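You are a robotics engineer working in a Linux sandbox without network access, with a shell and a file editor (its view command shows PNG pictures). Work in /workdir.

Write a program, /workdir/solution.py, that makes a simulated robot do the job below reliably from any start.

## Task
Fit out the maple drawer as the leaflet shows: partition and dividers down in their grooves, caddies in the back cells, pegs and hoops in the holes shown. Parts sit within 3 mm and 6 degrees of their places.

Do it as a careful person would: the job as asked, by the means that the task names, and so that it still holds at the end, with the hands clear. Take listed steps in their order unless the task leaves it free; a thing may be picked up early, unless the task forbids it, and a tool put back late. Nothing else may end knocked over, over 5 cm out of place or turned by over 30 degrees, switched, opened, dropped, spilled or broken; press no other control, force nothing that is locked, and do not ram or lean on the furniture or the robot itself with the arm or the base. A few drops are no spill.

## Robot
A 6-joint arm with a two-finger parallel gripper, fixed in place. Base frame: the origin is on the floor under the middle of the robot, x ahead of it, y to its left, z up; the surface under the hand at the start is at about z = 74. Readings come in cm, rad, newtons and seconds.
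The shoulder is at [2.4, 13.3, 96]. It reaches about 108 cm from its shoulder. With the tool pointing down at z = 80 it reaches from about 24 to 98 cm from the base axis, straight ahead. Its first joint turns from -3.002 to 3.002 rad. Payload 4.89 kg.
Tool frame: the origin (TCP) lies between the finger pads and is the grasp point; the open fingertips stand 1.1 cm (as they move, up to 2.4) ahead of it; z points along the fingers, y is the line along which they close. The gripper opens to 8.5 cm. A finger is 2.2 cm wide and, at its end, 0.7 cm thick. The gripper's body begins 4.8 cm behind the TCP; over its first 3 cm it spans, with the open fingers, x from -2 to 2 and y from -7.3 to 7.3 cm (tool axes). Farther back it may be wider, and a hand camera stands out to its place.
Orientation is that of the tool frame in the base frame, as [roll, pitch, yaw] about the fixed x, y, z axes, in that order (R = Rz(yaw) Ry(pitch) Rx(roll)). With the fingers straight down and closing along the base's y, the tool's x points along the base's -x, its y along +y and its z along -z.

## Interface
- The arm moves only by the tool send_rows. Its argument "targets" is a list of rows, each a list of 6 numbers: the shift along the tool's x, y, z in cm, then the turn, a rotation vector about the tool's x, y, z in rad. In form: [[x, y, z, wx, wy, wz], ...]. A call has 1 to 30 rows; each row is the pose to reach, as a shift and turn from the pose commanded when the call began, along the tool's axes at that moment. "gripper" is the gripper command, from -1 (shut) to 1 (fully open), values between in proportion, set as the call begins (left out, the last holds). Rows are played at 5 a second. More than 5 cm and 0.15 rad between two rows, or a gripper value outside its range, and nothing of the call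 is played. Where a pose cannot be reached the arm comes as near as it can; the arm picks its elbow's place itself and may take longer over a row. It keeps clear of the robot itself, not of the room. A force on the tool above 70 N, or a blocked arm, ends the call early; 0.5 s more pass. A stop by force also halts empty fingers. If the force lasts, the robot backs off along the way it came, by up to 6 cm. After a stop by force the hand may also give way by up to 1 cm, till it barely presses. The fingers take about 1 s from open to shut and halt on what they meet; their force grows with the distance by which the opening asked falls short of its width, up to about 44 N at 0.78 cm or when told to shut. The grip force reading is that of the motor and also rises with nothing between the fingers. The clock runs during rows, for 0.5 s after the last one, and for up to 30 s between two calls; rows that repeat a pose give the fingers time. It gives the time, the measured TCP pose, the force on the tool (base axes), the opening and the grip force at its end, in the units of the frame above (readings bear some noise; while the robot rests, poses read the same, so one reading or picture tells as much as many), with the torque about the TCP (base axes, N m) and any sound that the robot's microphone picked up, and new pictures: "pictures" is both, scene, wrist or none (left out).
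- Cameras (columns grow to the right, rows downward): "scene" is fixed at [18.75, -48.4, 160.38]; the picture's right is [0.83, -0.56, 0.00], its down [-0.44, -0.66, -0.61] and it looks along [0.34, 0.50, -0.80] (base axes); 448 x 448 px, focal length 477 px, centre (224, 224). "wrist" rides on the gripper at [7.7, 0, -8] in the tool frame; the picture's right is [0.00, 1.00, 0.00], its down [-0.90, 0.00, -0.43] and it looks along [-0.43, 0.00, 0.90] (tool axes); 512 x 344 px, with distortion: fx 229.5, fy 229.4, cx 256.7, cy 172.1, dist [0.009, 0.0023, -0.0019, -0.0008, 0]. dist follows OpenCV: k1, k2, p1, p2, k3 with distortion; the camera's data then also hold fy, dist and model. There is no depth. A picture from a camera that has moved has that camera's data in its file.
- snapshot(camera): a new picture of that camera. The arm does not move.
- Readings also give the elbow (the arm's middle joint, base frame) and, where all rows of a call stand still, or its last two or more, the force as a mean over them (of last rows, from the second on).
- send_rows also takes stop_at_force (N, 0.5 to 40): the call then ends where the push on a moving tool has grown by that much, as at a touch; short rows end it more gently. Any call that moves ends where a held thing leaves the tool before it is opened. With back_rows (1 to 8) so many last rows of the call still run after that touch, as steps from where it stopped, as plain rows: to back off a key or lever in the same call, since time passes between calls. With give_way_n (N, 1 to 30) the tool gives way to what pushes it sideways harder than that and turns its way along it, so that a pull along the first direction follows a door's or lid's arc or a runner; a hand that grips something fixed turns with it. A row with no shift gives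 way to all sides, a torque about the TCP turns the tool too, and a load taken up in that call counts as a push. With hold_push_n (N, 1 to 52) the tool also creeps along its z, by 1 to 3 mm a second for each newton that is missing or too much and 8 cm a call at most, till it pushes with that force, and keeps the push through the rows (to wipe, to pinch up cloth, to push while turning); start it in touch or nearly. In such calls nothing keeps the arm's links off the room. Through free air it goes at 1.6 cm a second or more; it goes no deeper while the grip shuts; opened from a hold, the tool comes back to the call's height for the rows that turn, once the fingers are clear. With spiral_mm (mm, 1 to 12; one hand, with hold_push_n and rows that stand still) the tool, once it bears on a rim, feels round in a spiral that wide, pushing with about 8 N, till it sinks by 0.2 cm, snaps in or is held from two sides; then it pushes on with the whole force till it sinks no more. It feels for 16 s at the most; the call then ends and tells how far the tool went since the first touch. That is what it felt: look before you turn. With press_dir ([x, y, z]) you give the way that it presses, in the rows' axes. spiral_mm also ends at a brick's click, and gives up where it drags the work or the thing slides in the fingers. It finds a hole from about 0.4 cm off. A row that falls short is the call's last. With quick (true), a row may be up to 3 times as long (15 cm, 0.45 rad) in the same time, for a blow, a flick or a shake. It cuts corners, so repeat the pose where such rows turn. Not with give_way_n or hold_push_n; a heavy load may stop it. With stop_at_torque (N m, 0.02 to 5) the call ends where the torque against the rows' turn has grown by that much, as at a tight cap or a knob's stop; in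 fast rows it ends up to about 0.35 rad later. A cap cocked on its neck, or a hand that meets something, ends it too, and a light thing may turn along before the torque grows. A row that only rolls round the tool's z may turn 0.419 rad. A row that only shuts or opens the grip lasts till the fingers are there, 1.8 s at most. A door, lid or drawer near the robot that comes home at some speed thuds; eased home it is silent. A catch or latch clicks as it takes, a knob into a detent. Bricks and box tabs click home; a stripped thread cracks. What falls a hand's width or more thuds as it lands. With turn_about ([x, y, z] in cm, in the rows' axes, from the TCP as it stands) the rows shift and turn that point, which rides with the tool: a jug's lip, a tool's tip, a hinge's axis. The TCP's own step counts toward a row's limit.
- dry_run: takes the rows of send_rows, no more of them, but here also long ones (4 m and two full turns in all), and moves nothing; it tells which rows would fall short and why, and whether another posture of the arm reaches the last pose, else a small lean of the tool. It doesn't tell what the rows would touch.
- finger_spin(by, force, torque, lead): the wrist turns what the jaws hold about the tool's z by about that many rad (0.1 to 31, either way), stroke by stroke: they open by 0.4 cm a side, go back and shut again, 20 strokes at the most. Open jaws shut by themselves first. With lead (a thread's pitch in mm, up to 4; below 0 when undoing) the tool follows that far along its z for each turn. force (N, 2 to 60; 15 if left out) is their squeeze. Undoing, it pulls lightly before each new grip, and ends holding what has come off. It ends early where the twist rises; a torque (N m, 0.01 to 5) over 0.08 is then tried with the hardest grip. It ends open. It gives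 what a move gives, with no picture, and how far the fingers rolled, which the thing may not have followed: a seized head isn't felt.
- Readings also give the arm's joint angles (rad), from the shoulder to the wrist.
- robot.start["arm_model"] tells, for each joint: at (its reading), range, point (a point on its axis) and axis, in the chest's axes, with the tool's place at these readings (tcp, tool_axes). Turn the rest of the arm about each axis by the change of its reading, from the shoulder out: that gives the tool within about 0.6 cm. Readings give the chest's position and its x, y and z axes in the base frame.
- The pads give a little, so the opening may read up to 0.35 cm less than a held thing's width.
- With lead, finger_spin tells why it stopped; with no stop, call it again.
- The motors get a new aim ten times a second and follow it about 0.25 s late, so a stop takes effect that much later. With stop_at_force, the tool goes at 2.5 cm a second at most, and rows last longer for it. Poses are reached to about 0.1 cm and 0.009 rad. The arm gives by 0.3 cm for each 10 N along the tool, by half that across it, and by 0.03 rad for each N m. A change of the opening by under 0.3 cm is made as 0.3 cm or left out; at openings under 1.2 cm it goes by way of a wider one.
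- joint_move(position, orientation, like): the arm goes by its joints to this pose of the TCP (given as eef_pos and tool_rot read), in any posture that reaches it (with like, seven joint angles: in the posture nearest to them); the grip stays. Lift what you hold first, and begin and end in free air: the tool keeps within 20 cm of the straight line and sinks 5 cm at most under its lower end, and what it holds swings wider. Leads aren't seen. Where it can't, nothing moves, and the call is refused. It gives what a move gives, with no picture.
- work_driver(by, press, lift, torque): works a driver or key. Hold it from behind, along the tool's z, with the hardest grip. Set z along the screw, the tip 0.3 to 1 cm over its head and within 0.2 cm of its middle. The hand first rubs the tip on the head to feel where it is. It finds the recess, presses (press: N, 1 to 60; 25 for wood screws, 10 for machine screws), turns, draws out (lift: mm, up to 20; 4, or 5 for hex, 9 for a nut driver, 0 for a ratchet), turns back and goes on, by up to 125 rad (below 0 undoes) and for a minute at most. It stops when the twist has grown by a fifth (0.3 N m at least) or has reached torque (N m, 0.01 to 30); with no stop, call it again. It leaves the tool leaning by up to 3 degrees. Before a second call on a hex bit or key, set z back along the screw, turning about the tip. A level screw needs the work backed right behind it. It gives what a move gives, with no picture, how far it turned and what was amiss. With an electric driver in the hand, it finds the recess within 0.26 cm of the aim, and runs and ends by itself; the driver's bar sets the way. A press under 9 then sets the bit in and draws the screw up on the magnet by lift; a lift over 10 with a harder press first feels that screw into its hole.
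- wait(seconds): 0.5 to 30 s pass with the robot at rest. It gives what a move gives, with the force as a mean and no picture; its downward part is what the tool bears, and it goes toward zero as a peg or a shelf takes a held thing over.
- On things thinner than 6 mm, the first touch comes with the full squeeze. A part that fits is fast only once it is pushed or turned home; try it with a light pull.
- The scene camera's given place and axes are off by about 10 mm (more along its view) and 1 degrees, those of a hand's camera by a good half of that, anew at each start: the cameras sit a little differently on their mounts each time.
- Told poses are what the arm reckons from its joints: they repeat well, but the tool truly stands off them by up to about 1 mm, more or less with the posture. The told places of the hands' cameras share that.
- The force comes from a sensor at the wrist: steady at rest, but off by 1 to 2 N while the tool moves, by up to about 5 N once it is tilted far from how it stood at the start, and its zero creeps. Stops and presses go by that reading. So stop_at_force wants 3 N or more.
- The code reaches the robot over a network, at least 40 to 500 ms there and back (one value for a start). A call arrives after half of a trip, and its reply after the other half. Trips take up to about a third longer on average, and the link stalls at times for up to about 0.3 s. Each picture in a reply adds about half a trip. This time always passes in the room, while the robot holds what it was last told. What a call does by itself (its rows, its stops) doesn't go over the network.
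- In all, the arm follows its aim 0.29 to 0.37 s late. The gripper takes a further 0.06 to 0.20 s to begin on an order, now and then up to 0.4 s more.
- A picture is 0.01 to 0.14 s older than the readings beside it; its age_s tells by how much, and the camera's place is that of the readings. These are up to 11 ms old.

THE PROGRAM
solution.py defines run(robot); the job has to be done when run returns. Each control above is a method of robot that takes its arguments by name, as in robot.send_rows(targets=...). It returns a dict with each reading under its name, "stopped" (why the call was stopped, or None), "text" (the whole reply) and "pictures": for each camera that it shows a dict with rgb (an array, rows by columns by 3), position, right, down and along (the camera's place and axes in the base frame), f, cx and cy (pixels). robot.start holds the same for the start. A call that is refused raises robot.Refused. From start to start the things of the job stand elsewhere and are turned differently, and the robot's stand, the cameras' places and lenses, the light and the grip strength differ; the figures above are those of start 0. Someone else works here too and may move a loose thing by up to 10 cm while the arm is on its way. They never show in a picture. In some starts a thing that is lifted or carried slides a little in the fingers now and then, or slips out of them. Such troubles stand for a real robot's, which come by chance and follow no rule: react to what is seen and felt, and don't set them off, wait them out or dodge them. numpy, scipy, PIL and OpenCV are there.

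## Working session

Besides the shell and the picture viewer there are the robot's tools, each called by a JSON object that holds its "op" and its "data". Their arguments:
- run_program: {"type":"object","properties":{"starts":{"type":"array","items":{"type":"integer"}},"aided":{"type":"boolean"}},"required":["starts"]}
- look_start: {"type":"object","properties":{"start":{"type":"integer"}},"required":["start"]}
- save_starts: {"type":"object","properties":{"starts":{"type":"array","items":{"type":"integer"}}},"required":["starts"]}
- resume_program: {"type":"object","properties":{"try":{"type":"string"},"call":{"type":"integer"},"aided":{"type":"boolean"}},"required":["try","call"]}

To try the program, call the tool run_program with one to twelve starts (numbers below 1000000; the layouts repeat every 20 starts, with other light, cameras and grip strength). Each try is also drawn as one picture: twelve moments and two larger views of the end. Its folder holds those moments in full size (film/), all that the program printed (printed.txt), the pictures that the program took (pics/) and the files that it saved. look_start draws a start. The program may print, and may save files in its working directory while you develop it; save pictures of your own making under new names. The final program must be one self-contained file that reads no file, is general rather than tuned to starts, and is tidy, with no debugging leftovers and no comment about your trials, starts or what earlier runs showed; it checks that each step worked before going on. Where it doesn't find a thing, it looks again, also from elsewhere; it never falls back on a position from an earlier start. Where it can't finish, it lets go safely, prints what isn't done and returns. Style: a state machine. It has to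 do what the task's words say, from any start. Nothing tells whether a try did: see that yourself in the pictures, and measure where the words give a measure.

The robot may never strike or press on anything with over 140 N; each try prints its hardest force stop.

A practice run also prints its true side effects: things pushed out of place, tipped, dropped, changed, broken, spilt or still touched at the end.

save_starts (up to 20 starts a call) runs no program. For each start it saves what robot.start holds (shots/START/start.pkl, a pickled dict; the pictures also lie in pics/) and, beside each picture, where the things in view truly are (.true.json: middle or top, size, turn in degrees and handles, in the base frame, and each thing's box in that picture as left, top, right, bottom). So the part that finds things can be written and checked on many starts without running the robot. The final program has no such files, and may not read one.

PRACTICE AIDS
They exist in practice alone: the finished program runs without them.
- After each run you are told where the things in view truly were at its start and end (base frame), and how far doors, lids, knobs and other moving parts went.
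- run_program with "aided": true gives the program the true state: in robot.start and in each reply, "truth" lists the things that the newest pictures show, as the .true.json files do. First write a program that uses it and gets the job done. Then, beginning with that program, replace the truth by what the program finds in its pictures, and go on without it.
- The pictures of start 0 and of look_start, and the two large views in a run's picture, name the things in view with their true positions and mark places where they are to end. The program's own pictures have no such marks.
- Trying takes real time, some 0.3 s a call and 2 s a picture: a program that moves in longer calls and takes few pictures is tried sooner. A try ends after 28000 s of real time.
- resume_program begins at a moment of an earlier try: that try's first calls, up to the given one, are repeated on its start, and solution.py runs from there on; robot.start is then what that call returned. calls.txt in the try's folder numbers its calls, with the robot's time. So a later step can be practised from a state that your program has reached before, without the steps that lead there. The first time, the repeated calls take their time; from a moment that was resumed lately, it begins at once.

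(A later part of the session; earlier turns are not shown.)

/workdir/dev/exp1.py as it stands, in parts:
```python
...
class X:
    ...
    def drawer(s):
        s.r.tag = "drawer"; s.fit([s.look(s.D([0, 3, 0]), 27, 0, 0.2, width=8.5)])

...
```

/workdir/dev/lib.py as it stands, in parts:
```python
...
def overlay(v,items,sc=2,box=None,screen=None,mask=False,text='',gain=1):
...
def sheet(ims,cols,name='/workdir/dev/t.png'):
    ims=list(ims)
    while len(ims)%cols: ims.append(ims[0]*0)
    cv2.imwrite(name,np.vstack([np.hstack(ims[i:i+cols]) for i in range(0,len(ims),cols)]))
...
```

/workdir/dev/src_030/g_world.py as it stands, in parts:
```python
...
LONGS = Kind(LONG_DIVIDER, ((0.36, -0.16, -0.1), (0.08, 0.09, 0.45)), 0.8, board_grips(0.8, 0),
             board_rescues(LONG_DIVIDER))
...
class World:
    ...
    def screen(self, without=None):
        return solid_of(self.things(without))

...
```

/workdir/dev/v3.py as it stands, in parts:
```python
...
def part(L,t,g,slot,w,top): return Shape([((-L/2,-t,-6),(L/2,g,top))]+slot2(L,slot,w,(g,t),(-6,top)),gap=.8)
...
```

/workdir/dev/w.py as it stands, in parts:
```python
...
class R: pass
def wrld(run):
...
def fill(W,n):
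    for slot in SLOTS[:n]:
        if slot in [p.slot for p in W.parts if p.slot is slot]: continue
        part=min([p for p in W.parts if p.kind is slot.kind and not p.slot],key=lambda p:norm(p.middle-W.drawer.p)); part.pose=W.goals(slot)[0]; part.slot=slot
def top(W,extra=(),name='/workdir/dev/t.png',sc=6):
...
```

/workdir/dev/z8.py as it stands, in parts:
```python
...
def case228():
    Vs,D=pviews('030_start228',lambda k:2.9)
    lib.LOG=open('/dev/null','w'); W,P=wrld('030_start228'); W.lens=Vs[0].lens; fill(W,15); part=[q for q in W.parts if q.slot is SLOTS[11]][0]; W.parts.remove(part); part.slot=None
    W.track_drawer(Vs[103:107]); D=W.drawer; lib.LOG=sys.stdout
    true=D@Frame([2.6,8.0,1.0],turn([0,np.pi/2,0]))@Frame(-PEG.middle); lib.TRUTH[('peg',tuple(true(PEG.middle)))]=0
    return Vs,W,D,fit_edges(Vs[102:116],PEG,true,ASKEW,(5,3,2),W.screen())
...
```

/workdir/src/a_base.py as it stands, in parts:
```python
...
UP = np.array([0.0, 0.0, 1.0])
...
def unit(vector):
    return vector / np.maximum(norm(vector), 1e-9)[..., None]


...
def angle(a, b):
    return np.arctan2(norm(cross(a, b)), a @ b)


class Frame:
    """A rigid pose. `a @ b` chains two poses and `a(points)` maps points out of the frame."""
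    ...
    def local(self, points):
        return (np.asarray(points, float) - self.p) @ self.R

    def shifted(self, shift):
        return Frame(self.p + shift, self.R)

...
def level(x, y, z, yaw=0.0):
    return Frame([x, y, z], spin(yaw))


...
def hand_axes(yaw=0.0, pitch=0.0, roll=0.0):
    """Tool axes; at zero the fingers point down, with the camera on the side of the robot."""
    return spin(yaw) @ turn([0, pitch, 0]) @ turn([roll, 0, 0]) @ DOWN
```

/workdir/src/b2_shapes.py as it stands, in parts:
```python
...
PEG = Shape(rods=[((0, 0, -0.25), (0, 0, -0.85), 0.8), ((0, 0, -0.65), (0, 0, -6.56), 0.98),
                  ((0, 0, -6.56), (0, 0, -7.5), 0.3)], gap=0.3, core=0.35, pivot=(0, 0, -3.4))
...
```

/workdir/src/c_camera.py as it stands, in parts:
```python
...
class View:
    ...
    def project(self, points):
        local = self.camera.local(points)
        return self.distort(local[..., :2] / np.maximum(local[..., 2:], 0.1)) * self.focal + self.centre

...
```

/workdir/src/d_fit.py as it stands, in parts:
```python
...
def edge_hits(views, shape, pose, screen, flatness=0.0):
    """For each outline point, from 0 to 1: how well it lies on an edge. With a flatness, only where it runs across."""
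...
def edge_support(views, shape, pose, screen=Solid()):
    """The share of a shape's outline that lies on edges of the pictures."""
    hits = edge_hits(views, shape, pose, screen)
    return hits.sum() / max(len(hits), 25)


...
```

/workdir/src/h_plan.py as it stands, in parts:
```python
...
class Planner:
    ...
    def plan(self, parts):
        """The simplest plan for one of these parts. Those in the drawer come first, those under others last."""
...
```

```bash
cd /workdir && cat src/a_base.py src/b2_shapes.py src/c_camera.py src/d_fit.py
```

```text
"""Fit out the maple drawer: partition, dividers, caddies, hoops and pegs.

The hand camera finds each thing by fitting its known shape to the edges in the pictures. A state machine (Job)
takes the parts in the leaflet's order, lowers each into its place by feel, and checks in a picture that it sits.

Lengths are in cm, angles in rad, forces in N. The drawer's frame has its origin in the middle
of the hole grid on the pegboard's face, x from the front to the back and y toward the cells.
"""
import collections
import copy
import functools
import itertools

import cv2
import numpy as np
from scipy import ndimage
from scipy.optimize import least_squares
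from scipy.spatial import cKDTree
from scipy.spatial.transform import Rotation

# ------------------------------------------------------------------------------ geometry

DOWN = np.diag([-1.0, 1.0, -1.0])
UP = np.array([0.0, 0.0, 1.0])
RANDOM = np.random.default_rng(1)


def turn(vector):
    return cv2.Rodrigues(np.array(vector, float))[0]


def turn_vector(matrix):
    return Rotation.from_matrix(matrix).as_rotvec()


def spin(yaw):
    return turn([0, 0, yaw])


def wrap(yaw):
    return (yaw + np.pi) % (2 * np.pi) - np.pi


def norm(vector):
    return np.linalg.norm(vector, axis=-1)


def unit(vector):
    return vector / np.maximum(norm(vector), 1e-9)[..., None]


def cross(a, b):
    return np.array([a[1] * b[2] - a[2] * b[1], a[2] * b[0] - a[0] * b[2], a[0] * b[1] - a[1] * b[0]])


def angle(a, b):
    return np.arctan2(norm(cross(a, b)), a @ b)


class Frame:
    """A rigid pose. `a @ b` chains two poses and `a(points)` maps points out of the frame."""

    def __init__(self, p=(0, 0, 0), R=np.eye(3)):
        self.p, self.R = np.array(p, float), np.array(R, float)

    def __call__(self, points):
        return np.asarray(points, float) @ self.R.T + self.p

    def __matmul__(self, other):
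        return Frame(self(other.p), self.R @ other.R)

    def inverse(self):
        return Frame(-self.p @ self.R, self.R.T)

    def local(self, points):
        return (np.asarray(points, float) - self.p) @ self.R

    def shifted(self, shift):
        return Frame(self.p + shift, self.R)

    def raised(self, rise):
        return self.shifted(rise * UP)

    def at_height(self, z):
        return self.raised(z - self.p[2])

    def backed(self, way):
        return self.shifted(-way * self.R[:, 2])

    def nudged(self, step):
        """This pose after a shift and a turn (six numbers) along its own axes."""
        return self @ Frame(step[:3], turn(step[3:]))

    def step_to(self, other):
        return np.r_[self.local(other.p), turn_vector(self.R.T @ other.R)]

    @property
    def yaw(self):
        return np.arctan2(self.R[1, 0], self.R[0, 0])


def level(x, y, z, yaw=0.0):
    return Frame([x, y, z], spin(yaw))


def hinged(point, vector):
    """The pose that turns things about a point."""
    return Frame(point - turn(vector) @ point, turn(vector))


def hand_axes(yaw=0.0, pitch=0.0, roll=0.0):
    """Tool axes; at zero the fingers point down, with the camera on the side of the robot."""
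    return spin(yaw) @ turn([0, pitch, 0]) @ turn([roll, 0, 0]) @ DOWN



# ------------------------------------------------------------------------------ shapes


def across(axis):
    """Two unit vectors at right angles to an axis and to each other."""
    first = unit(cross(axis, np.eye(3)[np.argmin(np.abs(axis))]))
    return first, cross(axis, first)


def spaced(start, end, gap, inset=0.0):
    """Points along a line, at most `gap` apart, that keep `inset` away from its ends."""
    start, end = np.array(start, float), np.array(end, float)
    length = norm(end - start)
    inset = min(inset, 0.3 * length)
    count = int(np.ceil((length - 2 * inset) / gap)) + 1
    return start + np.linspace(inset, length - inset, max(count, 2))[:, None] * unit(end - start)


def scattered(points, count):
    """The indices of so many points that lie far apart."""
    chosen, gaps = [], norm(points - points.mean(0))
    for _ in range(count):
        chosen.append(gaps.argmax())
        gaps = np.minimum(gaps, norm(points - points[chosen[-1]]))
    return chosen


class Solid:
    """A union of convex pieces, each the common part of six slabs (normal, offset, half width)."""

    def __init__(self, slabs=np.zeros((0, 6, 5))):
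        self.slabs = np.asarray(slabs, np.float32)

    def __add__(self, other):
        return Solid(np.concatenate([self.slabs, other.slabs]))

    def placed(self, pose):
        normals = self.slabs[..., :3] @ pose.R.T
        return Solid(np.dstack([normals, self.slabs[..., 3] + normals @ pose.p, self.slabs[..., 4]]))

    def heights(self, points):
        flat = np.reshape(points, (-1, 3)).astype(np.float32)
        normals = self.slabs[..., :3].transpose(1, 0, 2)
        return normals @ flat.T - self.slabs[..., 3].T[..., None]

    def gaps(self, points):
        """A lower bound of each piece's distance to each point; negative inside."""
        return (np.abs(self.heights(points)) - self.slabs[..., 4].T[..., None]).max(0)

    def distance(self, points):
        return self.gaps(points).min(0, initial=99.0)

    def near(self, point, radius):
        return Solid(self.slabs[self.gaps(point)[:, 0] < radius])

    def first_hit(self, eye, points):
        """How far along the line from the eye to each point the solid is met; 1 is at the point."""
        start, hits = self.heights(eye), []
        for batch in np.array_split(points, 1 + len(points) * len(self.slabs) // 40000):
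            slope = self.heights(batch) - start
            slope[np.abs(slope) < 1e-6] = 1e-6
            middle, half = -start / slope, (self.slabs[..., 4].T[..., None] - 0.03) / np.abs(slope)
            enter, leave = (middle - half).max(0), (middle + half).min(0)
            hits.append(np.where((enter < leave) & (enter > 0.03), enter, 9.0).min(0, initial=9.0))
        return np.concatenate(hits)


def solid_of(things):
    return sum((shape.solid.placed(pose) for shape, pose in things), Solid())


class Shape:
    """Boxes (low corner, high corner[, pose]) and rods (end, end, radius) that make one body.

    gap: the spacing of points on its edges; core: how deep its colour is sure; pivot: the middle of its thick part;
    radii: about how far it reaches from each of its axes.
    """

    def __init__(self, boxes=(), rods=(), gap=0.45, core=0.2, pivot=None):
        self.core = core
        slabs, edges, skin, self.rods, self.corners = [], [], [], [], []
        for low, high, *pose in boxes:
            pose = pose[0] if pose else Frame()
            middle, half = pose(np.add(low, high) / 2), np.abs(np.subtract(high, low)) / 2
            slabs.append([[*n, n @ middle, h] for n, h in zip(pose.R.T, half)] * 2)
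            self.corners.append(pose(list(itertools.product(*zip(low, high)))))
            for axis, signs in itertools.product(range(3), itertools.product((-1, 1), repeat=2)):
                along, first, second = np.roll(pose.R.T, -axis, 0)
                length, *sides = np.roll(half, -axis)
                first, second = first * signs[0], second * signs[1]
                corner = middle + first * sides[0] + second * sides[1]
                ends = corner - along * length, corner + along * length
                edges += [[point, along, first, second] for point in spaced(*ends, gap, 0.15)]
            ticks = [np.linspace(a, b, 2 + int(abs(b - a) / 1.3)) for a, b in zip(low, high)]
            grid = np.stack(np.meshgrid(*ticks), -1).reshape(-1, 3)
            skin += list(pose(grid[((grid == low) | (grid == high)).any(1)]))
        for start, end, radius in rods:
            start, end = np.array(start, float), np.array(end, float)
            axis, middle = unit(end - start), (start + end) / 2
            first, second = across(axis)
            spokes = [first * np.cos(a) + second * np.sin(a) for a in np.arange(20) * np.pi / 10]
            slabs.append([[*axis, axis @ middle, norm(end - start) / 2]]
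                         + [[*n, n @ middle, 0.97 * radius] for n in spokes[:10:2]])
            for centre, out in ((start, -axis), (end, axis)):
                edges += [[centre + radius * n, cross(axis, n), n, out] for n in spokes if radius > 0.5]
            skin += [p + radius * n for p in spaced(start, end, max(0.6, radius))
                     for n in spokes[::2 if radius > 0.5 else 5]]
            self.rods.append((spaced(start, end, gap, 0.2), axis, radius))
        self.solid = Solid(slabs)
        point, along, first, second = np.array(edges).transpose(1, 0, 2)
        sharp = ((self.solid.distance(point + 0.06 * (first - second)) > 0)
                 & (self.solid.distance(point + 0.06 * (second - first)) > 0))
        self.edges = point[sharp], along[sharp]
        self.skin = np.array(skin)
        self.middle, self.size = (self.skin.min(0) + self.skin.max(0)) / 2, np.ptp(self.skin, axis=0)
        self.foot, self.pivot = self.middle - self.size[2] / 2 * UP, np.array(pivot or self.middle)
        self.radii = norm(self.size * (1 - np.eye(3))) / 3

    def turned(self, axes):
        """The pose that turns the shape about its pivot."""
        return Frame(self.pivot - axes @ self.pivot, axes)

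    def lying(self, axes):
        """The pose with these axes that has the shape's middle over the origin and its lowest point at zero."""
        return Frame(-axes @ self.middle - ((self.skin - self.middle) @ axes[2]).min() * UP, axes)

    def probes(self):
        """A few points deeper in the shape than its core, and a few on its edges and wires with their directions."""
        random = np.random.default_rng(0)
        cloud = self.middle + self.size * random.uniform(-0.5, 0.5, (6000, 3))
        wires = [(line, np.tile(axis, (len(line), 1))) for line, axis, radius in self.rods if radius < 0.5]
        points, directions = map(np.concatenate, zip(self.edges, *wires))
        chosen = scattered(points, 40)
        inner = cloud[self.solid.distance(cloud) < -self.core]
        return inner[scattered(inner, 20)], points[chosen], directions[chosen]

    def outline(self, eye):
        """Points on the edges and contours seen from the eye, and their directions."""
        points, directions = [self.edges[0]], [self.edges[1]]
        for line, axis, radius in self.rods:
            ray = cross(axis, cross(eye - line[0], axis))
            lean = min(radius / max(norm(ray), 1e-6), 1.0)
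            for side in (-1, 1):
                points.append(line + radius * (side * np.sqrt(1 - lean ** 2) * cross(axis, unit(ray))
                                               + lean * unit(ray)))
                directions.append(np.tile(axis, (len(line), 1)))
        points, directions = np.concatenate(points), np.concatenate(directions)
        seen = self.solid.first_hit(eye, points) >= 1
        return points[seen], directions[seen]


def blocks(xs, ys, zs):
    """Boxes for all combinations of the spans (from, to, from, to, ...) along the three axes."""
    spans = [list(zip(cuts[::2], cuts[1::2])) for cuts in (xs, ys, zs)]
    return [tuple(zip(*box)) for box in itertools.product(*spans)]


def mirrored(*cuts):
    return [-cut for cut in cuts[::-1]] + list(cuts)


def strut(start, end, half_x, half_width):
    """A box between two points (y, z) of the tool's closing plane."""
    (y0, z0), (y1, z1) = start, end
    pose = Frame([0, y0, z0], turn([np.arctan2(z1 - z0, y1 - y0), 0, 0]))
    return (-half_x, -0.3, -half_width), (half_x, np.hypot(y1 - y0, z1 - z0) + 0.3, half_width), pose


@functools.lru_cache(None)
def hand_shape(width):
    """The gripper, the camera and the wrist in the tool frame."""
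    tip, half = tip_reach(width), width / 2
    boxes = [((7.0, -1.8, -12.0), (10.4, 1.8, -8.0)), ((3.0, -0.9, -13.5), (8.0, 0.9, -10.0)),
             ((-5.9, -2.0, -12.0), (-3.0, 2.0, -7.4)), ((-2.0, -3.7, -8.0), (2.0, 3.7, -4.8))]
    for side in (-1, 1):
        joint, knuckle = (side * (half + 2.5), tip - 5.1), (side * (5.5 + 0.085 * width), -6.3 - 0.28 * width)
        boxes += [((-1.1, side * half, tip - 3.8), (1.1, side * (half + 0.72), tip)),
                  strut((side * (half + 0.7), tip - 2.7), joint, 1.1, 0.55), strut(joint, knuckle, 1.4, 0.65),
                  strut((side * (half + 0.8), tip - 4.4), (side * 1.3, -7.7), 2.0, 0.7)]
    return Shape(boxes, [((0, 0, -7.3), (0, 0, -19), 4.0), ((0, 0, -19), (0, 0, -29), 5.0)], gap=9.0)


# Each part's frame has its origin in the middle of its top or handle, z up.
PARTITION = Shape(blocks(mirrored(13), (-0.6, 0.2), (-6, 0)) + blocks(mirrored(3.93, 4.87, 13), (0.2, 0.6), (-6, 0)))
LONG_DIVIDER = Shape(blocks(mirrored(13), mirrored(0.4), (-5.6, -2.8))
                     + blocks(mirrored(3.93, 4.87, 13), mirrored(0.4), (-2.8, 0)))
CROSS_DIVIDER = Shape(blocks(mirrored(9.8), mirrored(0.4), (-2.8, 0))
                      + blocks(mirrored(2.73, 3.67, 9.8), mirrored(0.4), (-5.6, -2.8)))
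CADDY = Shape(blocks(mirrored(2.63), mirrored(3.38, 3.63), (-7.4, -3.6))
              + blocks(mirrored(2.38, 2.63), mirrored(3.63), (-7.4, -3.6))
              + blocks(mirrored(2.63), mirrored(3.63), (-7.4, -7.1))
              + blocks(mirrored(2.35), mirrored(0.2), (-7.2, -1.75))
              + blocks(mirrored(1.7), mirrored(0.53), (-1.75, -0.05)), gap=0.35, core=0.06)
HOOP = Shape(rods=[((-2.2, 0, 0), (2.2, 0, 0), 0.73)] + [
    ((s * a[0], 0, a[1]), (s * b[0], 0, b[1]), radius) for s in (-1, 1) for a, b, radius in (
        ((2.2, 0), (5.2, 0), 0.23), ((5.2, 0), (6.08, -0.37), 0.23), ((6.08, -0.37), (6.45, -1.25), 0.23),
        ((6.45, -1.25), (6.45, -6.97), 0.23), ((6.45, -6.97), (6.45, -7.22), 0.76),
        ((6.45, -7.22), (6.45, -8.12), 0.25))], gap=0.35, core=0.35, pivot=(0, 0, 0))
HOOP_PINS = np.array([(-6.45, 0, -8.12), (6.45, 0, -8.12)])
PEG = Shape(rods=[((0, 0, -0.25), (0, 0, -0.85), 0.8), ((0, 0, -0.65), (0, 0, -6.56), 0.98),
                  ((0, 0, -6.56), (0, 0, -7.5), 0.3)], gap=0.3, core=0.35, pivot=(0, 0, -3.4))

RIM = 5.08
DRAWER = Shape(blocks(mirrored(13.21), (-8.96, 29.75), (-2.2, -1)) + blocks(mirrored(12.51), (-8.96, 8.98), (-1, 0))
               + blocks(mirrored(14.01), (-10.45, -8.96, 29.75, 30.54), (-2.2, RIM))
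               + blocks(mirrored(13.21, 14.01), (-8.96, 29.75), (-2.2, RIM))
               + blocks(mirrored(12.51, 13.21), (-8.96, 9.01, 10.28, 16.06, 16.94, 22.46, 23.34, 29.07), (-1, RIM))
               + blocks(mirrored(3.96, 4.83, 13.21), (29.07, 29.75), (-1, RIM))
               + blocks((-15.82, -14.01), (-11.39, 31.49), (-2.2, 6.22)), gap=0.8)
HOLES = np.array([(4.0 * (row - 2.5), 4.3 * (column - 1.5), 0) for row in range(6) for column in range(4)])
RACK = Shape(blocks(mirrored(8.5), mirrored(10.4), (0, 0.8))
             + blocks(mirrored(6.1, 7.9), mirrored(0.57, 3.63, 4.77, 7.83, 8.97, 10.4), (0.8, 2.3)), gap=0.8)
HOOP_BOARD = Shape(blocks(mirrored(9.8), mirrored(9.8), (0, 1.5)), gap=0.8)
LEANING = Frame(R=turn([0, np.pi / 6, 0]))
LEAFLET = Shape([((0, -21, 0), (0.2, 21, 30.3), LEANING)], gap=1.5, core=0.04)
LEAFLET_AND_FOOT = Shape([((-0.4, -22, -1), (0.6, 22, 31), LEANING), ((0, -22, 0), (15, 22, 0.6))], gap=9.0)


# ------------------------------------------------------------------------------ pictures


class Lens:
    """What is learnt about the hand camera: how it sits off its told pose, and how it sees the table's green."""

    def __init__(self):
        self.mount, self.green = np.zeros(6), np.zeros(3, np.float32)


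class View:
    """One picture of the hand camera."""

    def __init__(self, reply, lens):
        data = reply["pictures"]["wrist"]
        self.rgb = np.asarray(data["rgb"])
        self.lens = lens
        self.width = reply["width"]
        self.tool = tool_pose(reply)
        left, _, right = np.linalg.svd(np.array([data["right"], data["down"], data["along"]]).T)
        self.told = Frame(data["position"], left @ right)
        self.focal = np.array([data["f"], data.get("fy", data["f"])])
        self.centre = np.array([data["cx"], data["cy"]])
        self.dist = np.array(data.get("dist", np.zeros(5)), float)
        self.size = np.array(self.rgb.shape[1::-1])

    @property
    def camera(self):
        return self.told.nudged(self.lens.mount)

    def distort(self, xy):
        k1, k2, p1, p2, k3 = self.dist
        x, y = xy[..., 0], xy[..., 1]
        r2 = np.minimum(x * x + y * y, 4.0)
        scale = 1 + r2 * (k1 + r2 * (k2 + r2 * k3))
        return np.stack([x * scale + 2 * p1 * x * y + p2 * (r2 + 2 * x * x),
                         y * scale + 2 * p2 * x * y + p1 * (r2 + 2 * y * y)], -1)

    def project(self, points):
        local = self.camera.local(points)
        return self.distort(local[..., :2] / np.maximum(local[..., 2:], 0.1)) * self.focal + self.centre

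    def rays(self, pixels):
        """The directions of these pixels, scaled to a depth of one."""
        xy = seen = (np.asarray(pixels, float) - self.centre) / self.focal
        for _ in range(3):
            xy = xy + seen - self.distort(xy)
        return np.concatenate([xy, np.ones_like(xy[..., :1])], -1) @ self.camera.R.T

    def on_plane(self, pixels, z):
        rays, eye = self.rays(pixels), self.camera.p
        return eye + rays * (z - eye[2]) / np.minimum(rays[..., 2:], -1e-3)

    def free(self):
        """Which pixels are not taken up by the fingers."""
        mask = np.ones(self.rgb.shape[:2], np.uint8)
        for corners in hand_shape(round(self.width, 1)).corners[4:]:
            hull = cv2.convexHull(np.round(self.project(self.tool(corners))).astype(np.int32))
            cv2.fillConvexPoly(mask, hull, 0)
        mask[[0, -1]] = mask[:, [0, -1]] = 0
        return cv2.erode(mask, np.ones((5, 5), np.uint8))

    def shows(self, pixels):
        return sample(self.free, pixels) > 0

    def slopes(self):
        """Per pixel: the colours' slopes to the right and downward, and the brightness around it."""
        smooth = cv2.GaussianBlur(self.rgb.astype(np.float32), (0, 0), 0.7)
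        brightness = cv2.GaussianBlur(smooth.mean(2), (0, 0), 2.0) + 25
        return np.dstack([cv2.Sobel(smooth, -1, 1, 0) / 8, cv2.Sobel(smooth, -1, 0, 1) / 8, brightness])

    def spots(self):
        return dark_spots(self.rgb)

    def colours(self):
        """Per pixel, as logarithms: red over green, blue over green, and brightness."""
        red, green, blue = cv2.split(np.log(cv2.GaussianBlur(self.rgb.astype(np.float32), (0, 0), 1.0) + 6))
        return np.dstack([red - green, blue - green, (red + green + blue) / 3])

    def grain(self):
        return float(np.percentile(norm(self.slopes[::3, ::3, :3]), 35))


def sample(image, pixels):
    """Values of an image at fractional pixels of any array shape."""
    flat = pixels.reshape(-1, 2).astype(np.float32)
    padded = np.concatenate([flat, np.zeros((-len(flat) % 1024, 2), np.float32)]).reshape(-1, 1024, 2)
    if not len(flat):
        return np.zeros(pixels.shape[:-1] + image.shape[2:], image.dtype)
    values = cv2.remap(image, padded, None, cv2.INTER_LINEAR, borderMode=cv2.BORDER_REPLICATE)
    return values.reshape((-1,) + image.shape[2:])[:len(flat)].reshape(pixels.shape[:-1] + image.shape[2:])


def dark_spots(rgb):
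    """The centres of small dark spots on a lighter ground."""
    grey = rgb.astype(np.float32).mean(2)
    disc = cv2.getStructuringElement(cv2.MORPH_ELLIPSE, (21, 21))
    depth = 1 - grey / np.maximum(cv2.morphologyEx(cv2.GaussianBlur(grey, (0, 0), 1.0), cv2.MORPH_CLOSE, disc), 1)
    labels, _ = ndimage.label(depth > 0.25)
    spots = []
    for rows, columns in ndimage.find_objects(labels):
        top, bottom, left, right = rows.start - 2, rows.stop + 2, columns.start - 2, columns.stop + 2
        patch = depth[top:bottom, left:right]
        if min(top, left) < 0 or patch.shape != (bottom - top, right - left) or max(patch.shape) > 26:
            continue
        weight = np.clip((patch - 0.15) / max(0.7 * patch.max() - 0.15, 0.05), 0, 1)
        if max(weight[0].max(), weight[-1].max(), weight[:, 0].max(), weight[:, -1].max()) > 0.3:
            continue
        ys, xs = np.mgrid[top:bottom, left:right]
        spots.append([np.average(xs, weights=weight), np.average(ys, weights=weight)])
    return np.array(spots).reshape(-1, 2)


def edge_strength(view, slopes, nx, ny):
    """How fast the colour changes along a normal, and how much that looks like an edge across it."""
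    crossing = norm(slopes[..., :3] * nx + slopes[..., 3:6] * ny)
    running = norm(slopes[..., :3] * ny - slopes[..., 3:6] * nx)
    return crossing, np.maximum(crossing - 1.5 * running - view.grain, 0) / slopes[..., 6]


def edge_profile(view, pixels, normals, reach):
    """The edge strength at half-pixel steps along each point's normal."""
    steps = np.arange(-reach, reach + 0.1, 0.5)
    slopes = sample(view.slopes, pixels[:, None] + steps[:, None] * normals[:, None])
    return steps, *edge_strength(view, slopes, normals[:, :1, None], normals[:, 1:, None])


def seen_outline(view, shape, pose, screen):
    """The outline points that the view shows, in the shape's frame, with their pixels and normals."""
    eye = view.camera.p
    points, directions = shape.outline(pose.local(eye))
    world = pose(points)
    pixels = view.project(world)
    along = view.project(pose(points + 0.05 * directions)) - pixels
    keep = view.shows(pixels) & (view.camera.local(world)[:, 2] > 3)
    keep &= norm(along) > 0.012 * view.focal[0] / norm(world - eye)
    keep[keep] = screen.first_hit(eye, world[keep]) >= 1
    return points[keep], pixels[keep], unit(along[keep])[:, ::-1] * [1, -1]


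def edge_hits(views, shape, pose, screen, flatness=0.0):
    """For each outline point, from 0 to 1: how well it lies on an edge. With a flatness, only where it runs across."""
    hits = []
    for view in views:
        _, pixels, normals = seen_outline(view, shape, pose, screen)
        flat = np.abs(normals[:, 1]) >= flatness
        steps, crossing, strength = edge_profile(view, pixels[flat], normals[flat], 2.0)
        peak = crossing.argmax(1)
        hits += list(np.minimum(strength[np.arange(len(peak)), peak] / 0.04, 1) * (np.abs(steps[peak]) < 1.2))
    return np.array(hits)


def edge_support(views, shape, pose, screen=Solid()):
    """The share of a shape's outline that lies on edges of the pictures."""
    hits = edge_hits(views, shape, pose, screen)
    return hits.sum() / max(len(hits), 25)


def fit_edges(views, shape, pose, spread, reaches=(6, 3, 2), screen=Solid(), swivel=np.zeros(6)):
    """Move a shape till its outline lies on the pictures' edges.

    `spread` is how far it is likely to be from the given pose, along and about its own axes.
    `swivel` is a further shift and turn in one that it may well have made.
    """
    expected, stiffness = pose, np.linalg.inv(np.diag(np.maximum(spread, 1e-4) ** 2) + np.outer(swivel, swivel))
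    for reach in reaches:
        slopes, offsets, weights = [np.zeros((0, 6))], [[]], [[]]
        for view in views:
            points, pixels, normals = seen_outline(view, shape, pose, screen)
            steps, crossing, strength = edge_profile(view, pixels, normals, reach + 0.5)
            before, here, after = crossing[:, :-2], crossing[:, 1:-1], crossing[:, 2:]
            merit = np.sqrt(strength[:, 1:-1]) * ((here > before) & (here >= after))
            merit *= np.exp(-0.7 * (steps[1:-1] / reach) ** 2)
            best = np.arange(len(points)), merit.argmax(1)
            fraction = (before - after)[best] / np.minimum((before - 2 * here + after)[best], -1e-6)
            offsets.append(steps[1:-1][best[1]] + 0.25 * np.clip(fraction, -1, 1))
            weights.append(np.minimum(merit[best] ** 2 / 0.06, 1))
            slopes.append(np.stack([((view.project(pose.nudged(step)(points)) - pixels) * normals).sum(1) / 1e-3
                                    for step in 1e-3 * np.eye(6)], 1))
        slopes, offsets, weights = map(np.concatenate, (slopes, offsets, weights))
        step, pull = np.zeros(6), pose.step_to(expected)
        for scale in np.geomspace(reach, max(0.5, reach / 4), 6):
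            trust = weights / (1 + ((offsets - slopes @ step) / scale) ** 2) ** 2
            weighted = slopes.T * trust
            step = np.linalg.solve(weighted @ slopes + stiffness, weighted @ offsets + stiffness @ pull)
        pose = pose.nudged(step)
    return pose
```

```bash
cd /workdir/dev && export OMP_NUM_THREADS=1 OPENBLAS_NUM_THREADS=1; cat > z9.py <<'E'
from pv import *
lib.LOG=open('/dev/null','w')
W,P=wrld('030_start222'); fill(W,2); part=[q for q in W.parts if q.kind is LONGS and not q.slot][0]
part.pose=level(62.35,31.05,79.6,np.radians(2)); P.arm.aim=Frame([62,25,100],hand_axes(0.5))
print('local',W.drawer.local(part.middle),W.drawer.yaw)
for k in range(7):
    t=time.time(); plan=P.plan([part]); print(k,type(plan).__name__,'%.0f s'%(time.time()-t))
    if isinstance(plan,Shove):
        way=(plan.end.p-plan.start.p)*[1,1,0]; print('  way',way,plan.drags,plan.start.p,'lean %.2f'%angle(plan.start.R[:,2],-UP))
        W.blocked.append(plan.start)
        if not plan.drags: way=way-1.2*unit(way)
        part.pose=part.pose.shifted(way); print('  ->',W.drawer.local(part.middle))
    else:
        if plan: print(plan.cost,plan.grip.tool.p,plan.grip.width,plan.opening,bool(plan.aside))
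        break
top(W)
E
time python z9.py; cat cs.py b5.py; cat ../runs/030_start222/printed.txt | head
```

```text
local [ 0.26 31.43  0.58] 0.0043141403901190535
0 Shove 2 s
  way [ 4.5   0.16 -0.  ] True [62.35 31.05 83.2 ] lean 0.00
  -> [ 4.76 31.56  0.58]
1 Plan 1 s
6.099469853634897 [11.    0.    0.89] 0.8 2.8 True
from w import *
lib.LOG=open('/dev/null','w')
K=list(STOCK)
NAMES={'caddy':CADDIES,'hoop':HOOPS,'peg':PEGS,'long':LONGS,'cross':CROSSES,'partition':PARTITIONS}
def cases(runs=None):
    for f in sorted(glob.glob('/workdir/dev/cache/cases/*.pkl')):
        if runs and not any(r in f for r in runs): continue
        for c in pickle.load(open(f,'rb')): yield c
def build(c):
    W,P=wrld(c['run']); W.drawer=Frame(*c['drawer']); W.parts=[]
    for k,p,R_,s in c['parts']:
        q=Part(K[k],Frame(p,R_)); q.slot=SLOTS[s[0]] if s else None; W.parts.append(q)
    V=[]
    for d in c['views']:
        v=View.__new__(View); v.__dict__.update(d); v.tool=Frame(*d['tool']); v.told=Frame(*d['told']); v.lens=W.lens; V.append(v)
    return W,V
def key(c,name): return '%s@%d:%s'%(c['run'][:3]+'_'+c['run'][-3:],c['t0'],name)
def found(W,V,c,kind,lenient=False,n=1):
    W=copy.copy(W); W.parts=list(W.parts); W.lost=[]; m=len(W.parts)
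    W.missing=lambda k: n-(len(W.parts)-m)
    W.find(kind,V,c['point'],True,lenient)
    out=[]
    for p in W.parts[m:]:
        sc=W.screen(p); out.append((p.pose.p,p.pose.R,edge_support(V,kind.shape,p.pose,sc),float(colour_share(V,kind,p.pose,sc))))
    return out
from cs import *
k=sys.argv[1]; name=k.split(':')[1]; kind=NAMES[name]; sh=kind.shape
c=next(c for c in cases([k[:3]+'_start'+k[4:7]]) if key(c,name)==k); W,V=build(c)
print(c['point'],[(nm(p),p.middle.round().tolist(),bool(p.slot)) for p in W.parts if p.kind is kind])
for rep in range(int(sys.argv[2])):
    s=Search([Clues(v,W.things(),W.table) for v in V],kind,True); cand=s.candidates(W.table.cloud(c["point"],112,16))
    ps=[W.polished(s,V,p) for p in cand]
    for p,q in list(zip(cand,ps))[:7]: print(p(sh.middle),p.R[2],'%.2f'%edge_support(V,sh,p,W.screen()), '%.2f'%s.scores(p(sh.pivot)[None],p.R[None],0.2)[0], q and '%s %s %.2f %.2f gap %.2f in %.2f'%(q.middle,q.pose.R[2],edge_support(V,sh,q.pose,W.screen()),colour_share(V,kind,q.pose,W.screen()),Obstacles(W.things()).gap(sh,q.pose),np.mean(W.screen().distance(q.pose(sh.probes[0]))<0)))
    print()
sheet([overlay(v,[(sh,p) for p in cand[:2]],sc=1,gain=1.3) for v in V],2)
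Stopped: could not find a long divider that can be taken. Not in place: 1 x long divider, 2 x cross divider, 3 x caddy, 3 x hoop, 4 x peg
real	0m3.495s
user	0m3.113s
sys	0m0.176s
```

```bash
cd /workdir/dev && cat tail.py devlog.py; ls cache | head -80; awk '{print $1,$2,$3}' ../runs/030_start222/calls.txt | sed -n '60,125p' | tr '\n' ';'; ls cache/cases
```

```text
# ---- development only
import pickle, time, traceback
class Recorder:
    def __init__(s, robot):
        s._r = robot; s.start = robot.start; s.Refused = robot.Refused; s.tag = ""; s.n = -1
        s.k = 0; s.f = open("calls0.pks", "wb"); s.put("start", {}, robot.start)
    def put(s, name, kw, r):
        if s.f.tell() > 3e7: s.k += 1; s.f = open("calls%d.pks" % s.k, "wb")
        s.n += 1; pickle.dump((name, kw, r, s.tag), s.f); s.f.flush()
    def __getattr__(s, name):
        f = getattr(s._r, name)
        def call(**kw):
            try:
                r = f(**kw)
            except Exception as e:
                s.put(name, kw, {"refused": str(e)}); raise
            s.put(name, kw, r); return r
        return call
_run = run
def run(robot):
    try:
        _run(Recorder(robot))
    except Exception:
        print(traceback.format_exc()[-900:])


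# ---- development only
np.set_printoptions(precision=2, suppress=True, linewidth=250)
LOG = None
TRUTH = {}
def log(*a):
    global LOG
    LOG = LOG or open("log.txt", "w")
    print(*a, file=LOG, flush=True)
def nm(part):
    return {PARTITIONS: "partition", LONGS: "long", CROSSES: "cross", CADDIES: "caddy", HOOPS: "hoop", PEGS: "peg", FIXTURES[0]: "leaflet", FIXTURES[1]: "board"}[part.kind]
def set_truth(reply):
    T = reply.get("truth", [])
    T = T["things"] if isinstance(T, dict) else T
    for t in T:
        TRUTH[(t["name"], tuple(t["centre"]))] = reply["clock"]
def terr(part, pose):
    p = pose(part.shape.middle)
    c = [(np.array(k[1]), t) for k, t in TRUTH.items() if nm(part) in k[0]]
    return p - min(c, key=lambda e: norm(e[0] - p) - 0.01 * e[1])[0] if c else np.zeros(3)
009_start40.pkl
009_start41.pkl
009_start42.pkl
009_start43.pkl
009_start44.pkl
009_start45.pkl
009_start46.pkl
009_start47.pkl
015_start77.pkl
018_start121.pkl
018_start122.pkl
019_start124.pkl
019_start125.pkl
019_start126.pkl
019_start127.pkl
019_start128.pkl
019_start129.pkl
019_start130.pkl
019_start131.pkl
019_start132.pkl
019_start133.pkl
019_start134.pkl
019_start135.pkl
020_start136.pkl
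020_start137.pkl
020_start138.pkl
020_start139.pkl
020_start140.pkl
020_start141.pkl
021_start142.pkl
021_start143.pkl
021_start144.pkl
021_start146.pkl
021_start147.pkl
021_start148.pkl
021_start149.pkl
022_start150.pkl
022_start154.pkl
022_start155.pkl
022_start156.pkl
022_start157.pkl
022_start158.pkl
023_start163.pkl
023_start164.pkl
023_start167.pkl
023_start168.pkl
023_start169.pkl
024_start170.pkl
024_start171.pkl
024_start172.pkl
024_start173.pkl
024_start174.pkl
024_start175.pkl
025_start179.pkl
025_start181.pkl
025_start182.pkl
026_start188.pkl
026_start189.pkl
026_start190.pkl
026_start191.pkl
026_start192.pkl
026_start193.pkl
030_start222.pkl
030_start228.pkl
b_m1_0.pkl
b_m1_1.pkl
b_m2_0.pkl
b_m2_1.pkl
b_m3_0.pkl
b_m3b_0.pkl
b_m4_0.pkl
b_old_0.pkl
b_old_1.pkl
b_oldb_0.pkl
cases
cola.pkl
colb.pkl
drops0.pkl
drops1.pkl
dropsB.pkl
60 134.5 s;61 134.6 s;62 136.2 s;63 138.2 s;64 138.3 s;65 141.7 s;66 142.9 s;67 143.0 s;68 145.2 s;69 147.4 s;70 147.5 s;71 149.6 s;72 150.8 s;73 153.1 s;74 157.5 s;75 158.8 s;76 159.0 s;77 163.4 s;78 163.5 s;79 168.0 s;80 168.1 s;81 172.5 s;82 172.6 s;83 186.1 s;84 186.3 s;85 189.9 s;86 190.0 s;87 193.7 s;88 193.8 s;89 197.4 s;90 197.5 s;91 201.2 s;92 201.3 s;93 207.8 s;94 208.0 s;95 211.6 s;96 211.7 s;97 215.6 s;98 215.7 s;99 218.6 s;100 218.7 s;101 222.3 s;102 222.4 s;103 225.6 s;104 225.7 s;105 229.9 s;106 230.1 s;107 234.1 s;108 234.2 s;109 242.1 s;110 243.6 s;111 243.7 s;112 248.2 s;113 248.3 s;114 252.7 s;115 252.8 s;116 257.3 s;117 257.4 s;118 262.0 s;119 262.1 s;120 266.5 s;121 266.6 s;122 271.1 s;123 271.2 s;124 275.8 s;125 275.9 s;018_start121.pkl
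018_start122.pkl
019_start125.pkl
019_start127.pkl
019_start131.pkl
019_start132.pkl
020_start136.pkl
020_start137.pkl
020_start138.pkl
020_start139.pkl
020_start140.pkl
020_start141.pkl
021_start142.pkl
021_start143.pkl
021_start144.pkl
021_start146.pkl
021_start147.pkl
021_start148.pkl
021_start149.pkl
022_start150.pkl
022_start154.pkl
022_start156.pkl
022_start157.pkl
022_start158.pkl
023_start163.pkl
023_start164.pkl
023_start167.pkl
023_start168.pkl
023_start169.pkl
024_start170.pkl
024_start171.pkl
024_start172.pkl
024_start173.pkl
024_start174.pkl
024_start175.pkl
025_start179.pkl
025_start181.pkl
025_start182.pkl
026_start188.pkl
026_start189.pkl
026_start190.pkl
026_start191.pkl
026_start192.pkl
026_start193.pkl
```

```bash
cd /workdir/dev && cat b1.py b2.py | head -60; cat ../src/b_arm.py; export OMP_NUM_THREADS=1 OPENBLAS_NUM_THREADS=1; time python z8.py
```

```text
# b1.py TAG PART NPARTS [kinds] : run the fallen search on all cases
from cs import *
tag,part,parts=sys.argv[1],int(sys.argv[2]),int(sys.argv[3]); kinds=sys.argv[4].split(',') if len(sys.argv)>4 else NAMES
only=set(open(sys.argv[5]).read().split()) if len(sys.argv)>5 else None
out={}; i=0
for c in cases():
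    for name in c['kinds']:
        if name not in kinds or only and key(c,name) not in only: continue
        i+=1
        if i%parts!=part: continue
        W,V=build(c); t=time.time(); out[key(c,name)]=found(W,V,c,NAMES[name],True),time.time()-t
pickle.dump(out,open(f'cache/b_{tag}_{part}.pkl','wb'))
import sys,pickle,glob,numpy as np
np.set_printoptions(precision=1,suppress=True)
def L(tag):
    o={}
    for f in glob.glob(f'cache/b_{tag}_*.pkl'): o.update(pickle.load(open(f,'rb')))
    return o
T=[L(t) for t in sys.argv[1:]]
same=0
for k in sorted(T[-1]):
    r=[t[k][0][0] if k in t and t[k][0] else None for t in T]
    if all(x is None for x in r): continue
    if all(x is not None and np.linalg.norm(x[0]-r[0][0])<1.0 and x[2]>0.52 for x in r if True) : same+=1; continue
    print('%-20s'%k,' | '.join('%-46s'%('-' if x is None else '%s %s %.2f %.2f'%(x[0],x[1][2],x[2],x[3])) for x in r))
print(same,len(T[-1]),[round(np.mean([v[1] for v in t.values()]),1) for t in T])

# ------------------------------------------------------------------------------ the arm

JAW_WIDTHS = [0.0, 0.84, 1.71, 3.04, 4.25, 6.45, 8.53]
JAW_ORDERS = [-1.0, -0.8, -0.6, -0.3, 0.0, 0.5, 1.0]
CAMERA_ON_TOOL = np.array([7.7, 0.0, -8.0])
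WRIST_TO_TCP, WRIST_LINK, SIDE_OFFSET, ARM_SPAN = 24.2, 10.0, 13.4, 81.6
ROLL_LIMIT = 3.05


def tip_reach(width):
    """How far the fingertips stand ahead of the TCP at this opening."""
    return 2.4 - 1.3 * (width / 8.5) ** 2.2


def tool_pose(reply):
    return Frame(reply["eef_pos"], Rotation.from_euler("xyz", reply["tool_rot"]).as_matrix())


class Arm:
    """Moves the tool through poses given in the base frame."""

    def __init__(self, robot):
        self.robot = robot
        self.shoulder = np.add(robot.start["chest position"], robot.start["arm_model"]["point"][0])
        self.read(robot.start)
        self.aim = self.pose

    def read(self, reply):
        self.reply = reply
        self.pose = tool_pose(reply)
        self.force = np.array(reply.get("mean force", reply["wrist_force"]), float)
        self.width = reply["width"]
        self.stopped = bool(reply["stopped"]) or any("out of reach" in key for key in reply)

    def links(self, pose):
        """The wrist's middle, and the directions of its short link and of its offset to the side."""
        wrist = pose.p - WRIST_TO_TCP * pose.R[:, 2]
        x, y, _ = wrist - self.shoulder
        heading = np.arctan2(y, x) - np.arcsin(SIDE_OFFSET / max(np.hypot(x, y), 14.0))
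        side = np.array([-np.sin(heading), np.cos(heading), 0.0])
        return wrist, unit(cross(side, pose.R[:, 2])), side

    def wrist_points(self, pose):
        wrist, link, side = self.links(pose)
        return wrist + np.cumsum([0 * link, WRIST_LINK * link, -SIDE_OFFSET * side], 0)

    def posture(self, pose):
        """The first joint's angle, the last joint's angle and the reach to spare at a pose."""
        wrist, link, side = self.links(pose)
        roll = np.arctan2(cross(link, pose.R[:, 0]) @ pose.R[:, 2], link @ pose.R[:, 0])
        span = norm(wrist + WRIST_LINK * link - SIDE_OFFSET * side - self.shoulder)
        return np.arctan2(-side[0], side[1]), roll, min(ARM_SPAN - span, span - 17.0)

    def reaches(self, pose, spare):
        _, roll, reach = self.posture(pose)
        return reach > spare and abs(roll) < ROLL_LIMIT - 0.1 * min(spare, 0.7)

    def drawn_in(self, pose):
        """The pose, moved toward the shoulder as far as it takes to reach it."""
        inward = unit((self.shoulder - pose.p) * [1, 1, 0])
        poses = (pose.shifted(inward * way) for way in range(30))
        return next((other for other in poses if self.posture(other)[2] > 0.7), pose)

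    def split(self, pose):
        """A pose as position, lean and a yaw counted the way the last joint can turn."""
        lean = unit(cross(-UP, pose.R[:, 2])) * angle(-UP, pose.R[:, 2])
        yaw = Frame(R=turn(-lean) @ pose.R @ DOWN).yaw
        heading, roll, _ = self.posture(pose)
        return np.r_[pose.p, lean, heading - roll + wrap(yaw - heading + roll)]

    def between(self, start, end, stride, swing):
        a, b = self.split(start), self.split(end)
        count = max(norm(b[:3] - a[:3]) / stride, (norm(b[3:6] - a[3:6]) + abs(b[6] - a[6])) / swing)
        count = max(1, int(np.ceil(count)))
        steps = [a + (b - a) * (k + 1) / count for k in range(count)]
        return [Frame(s[:3], turn(s[3:6]) @ spin(s[6]) @ DOWN) for s in steps]

    def play(self, poses, **options):
        """Send one call. Rows count from the robot's own aim, which is followed by where the tool comes to rest."""
        rows = [[float(value) for value in self.aim.step_to(pose)] for pose in poses]
        self.read(self.robot.send_rows(targets=rows, **options))
        self.aim = self.pose if self.stopped or "hold_push_n" in options else poses[-1]
        if rows[-2:-1] == rows[-1:]:
            self.aim = self.aim.nudged(0.3 * self.aim.step_to(self.pose))
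        return not self.stopped

    def move(self, *waypoints, stride=4.5, swing=0.13, rest=1, width=None, **options):
        """Go through the waypoints on straight lines; False if the arm was stopped on the way."""
        poses, start = [], self.aim
        for waypoint in waypoints:
            poses += self.between(start, waypoint, stride, swing)
            start = waypoint
        poses += [start] * rest
        if width is not None:
            options["gripper"] = float(np.interp(width, JAW_WIDTHS, JAW_ORDERS))
        while poses:
            count = 1
            while count < min(30, len(poses)) and norm(self.aim.step_to(poses[count])[3:]) < 2.0:
                count += 1
            batch, poses = poses[:count], poses[count:]
            if not self.play(batch, **options):
                return False
        return True

    def feel(self, pose, force=5.0, stride=0.5):
        """Go slowly toward a pose; False if something was touched first."""
        return self.move(pose, stride=stride, stop_at_force=force)

    def jaws(self, width):
        return self.move(rest=3, width=width)

    def turned_as(self, pose, tolerances):
        return bool((np.abs(turn_vector(pose.R @ self.pose.R.T)) < tolerances).all())

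    def settle(self, pose, tolerances):
        """Go to a pose till the tool's turn is right. The motors ignore tiny turns, so it swings in anew each time."""
        self.move(pose, stride=2.5, rest=2)
        for _ in range(3):
            if not self.stopped and not self.turned_as(pose, tolerances):
                self.move(pose @ Frame(R=turn(RANDOM.normal(size=3) * 0.012)), pose, rest=2)
        return not self.stopped
true score [2.03, 1.14, 0.15]
  col 0.28 edge -0.12 pin -0.34
  col 0.05 edge -0.25 pin -0.09
  col 0.19 edge -0.09 pin 0.69
  col 0.17 edge -0.07 pin 0.00
[-9.04 14.69  1.49] [0.85 0.4  0.35] 1.88 [0.16 0.85]
[-0.71 23.75  3.89] [-0.04  0.79 -0.62] 1.64 [0.12 0.83]
[ 1.47 12.33  0.09] [ 0.25 -0.8   0.54] 1.53 [0.13 0.83]
[ 0.06 12.01  0.61] [ 0.09 -0.85  0.51] 1.49 [0.1  0.74]
[-9.04 13.42  3.01] [ 1.   -0.02  0.07] 1.18 [0.14 0.77]
[-11.33  12.17   2.21] [-0.41 -0.86  0.29] 1.16 [0.14 0.86]
[ 0.05 11.71  1.04] [ 0.12 -0.99  0.04] 1.15 [0.12 0.74]
[-7.57 11.82  2.56] [ 0.12 -0.99  0.08] 1.15 [0.08 0.71]
[-1.41 18.27  2.63] [ 0.05  0.98 -0.18] 1.15 [0.08 0.79]
[-9.33 12.91  4.77] [0.19 0.92 0.34] 1.14 [0.08 0.89]
[-1.01 10.08  2.45] [ 0.26  0.91 -0.33] 1.13 [0.11 0.65]
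[-0.15 21.17  3.28] [0.88 0.39 0.29] 1.12 [0.16 0.89]
true score [4.09, 2.79, 1.0]
  col 0.24 edge 0.07 pin 0.69
  col 0.19 edge -0.06 pin 0.78
  col 0.35 edge 0.17 pin 0.36
  col 0.27 edge -0.30 pin 0.93
  col 0.19 edge -0.13 pin 0.78
[ 1.33 12.42 -0.12] [ 0.16 -0.92  0.35] 1.73 [0.09 0.82]
[-5.61 13.03  5.43] [0.91 0.1  0.4 ] 1.62 [0.13 0.67]
[-9.09 14.81  1.65] [0.71 0.5  0.5 ] 1.60 [0.1  0.84]
[-9.66  6.76  6.82] [ 0.06 -0.98 -0.18] 1.58 [0.16 0.76]
[-0.   11.5   3.72] [ 0.15 -0.99  0.05] 1.57 [0.13 0.8 ]
[ 1.85 11.4   5.28] [-0.07  0.96 -0.27] 1.56 [0.07 0.79]
[-0.4  14.56  2.77] [0.9  0.36 0.25] 1.56 [0.12 0.89]
[-0.82 10.78  3.76] [ 0.11  0.95 -0.28] 1.41 [0.11 0.63]
[-0.18 10.98  1.55] [ 0.05 -0.97  0.26] 1.33 [0.14 0.68]
[-8.9  14.13  3.16] [0.95 0.29 0.15] 1.33 [0.12 0.8 ]
[-2.15 17.77  0.95] [-0.06  0.93 -0.35] 1.32 [0.13 0.85]
[-0.51 17.58  1.5 ] [-0.08  0.89 -0.45] 1.25 [0.09 0.81]
real	0m9.931s
user	0m9.259s
sys	0m0.518s
```

```bash
cd /workdir/dev && export OMP_NUM_THREADS=1 OPENBLAS_NUM_THREADS=1; (python b1.py p0 0 1 peg > o1.txt 2>&1 &) ; cat > z10.py <<'E'
from z8 import *
Vs,W,D,true=case228()
print(D.local(true(PEG.middle)),D.R.T@true.R[:,2])
ims=[]
for v in Vs[111:116]+[Vs[109]]:
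    c=v.project(true(PEG.middle)); b=(c[0]-50,c[1]-40,100,80)
    ims+=[overlay(v,[],sc=3,box=b,gain=1.3),overlay(v,[(PEG,true)],sc=3,box=b,screen=W.screen(),gain=1.3)]
    print('%.2f %d'%(edge_support([v],PEG,true,W.screen()),len(edge_hits([v],PEG,true,W.screen()))))
sheet(ims,4)
E
python z10.py
```

```text
[2.77 7.94 0.8 ] [ 1.   -0.03 -0.05]
0.75 45
0.69 41
0.62 87
0.33 75
0.28 80
0.65 46
```

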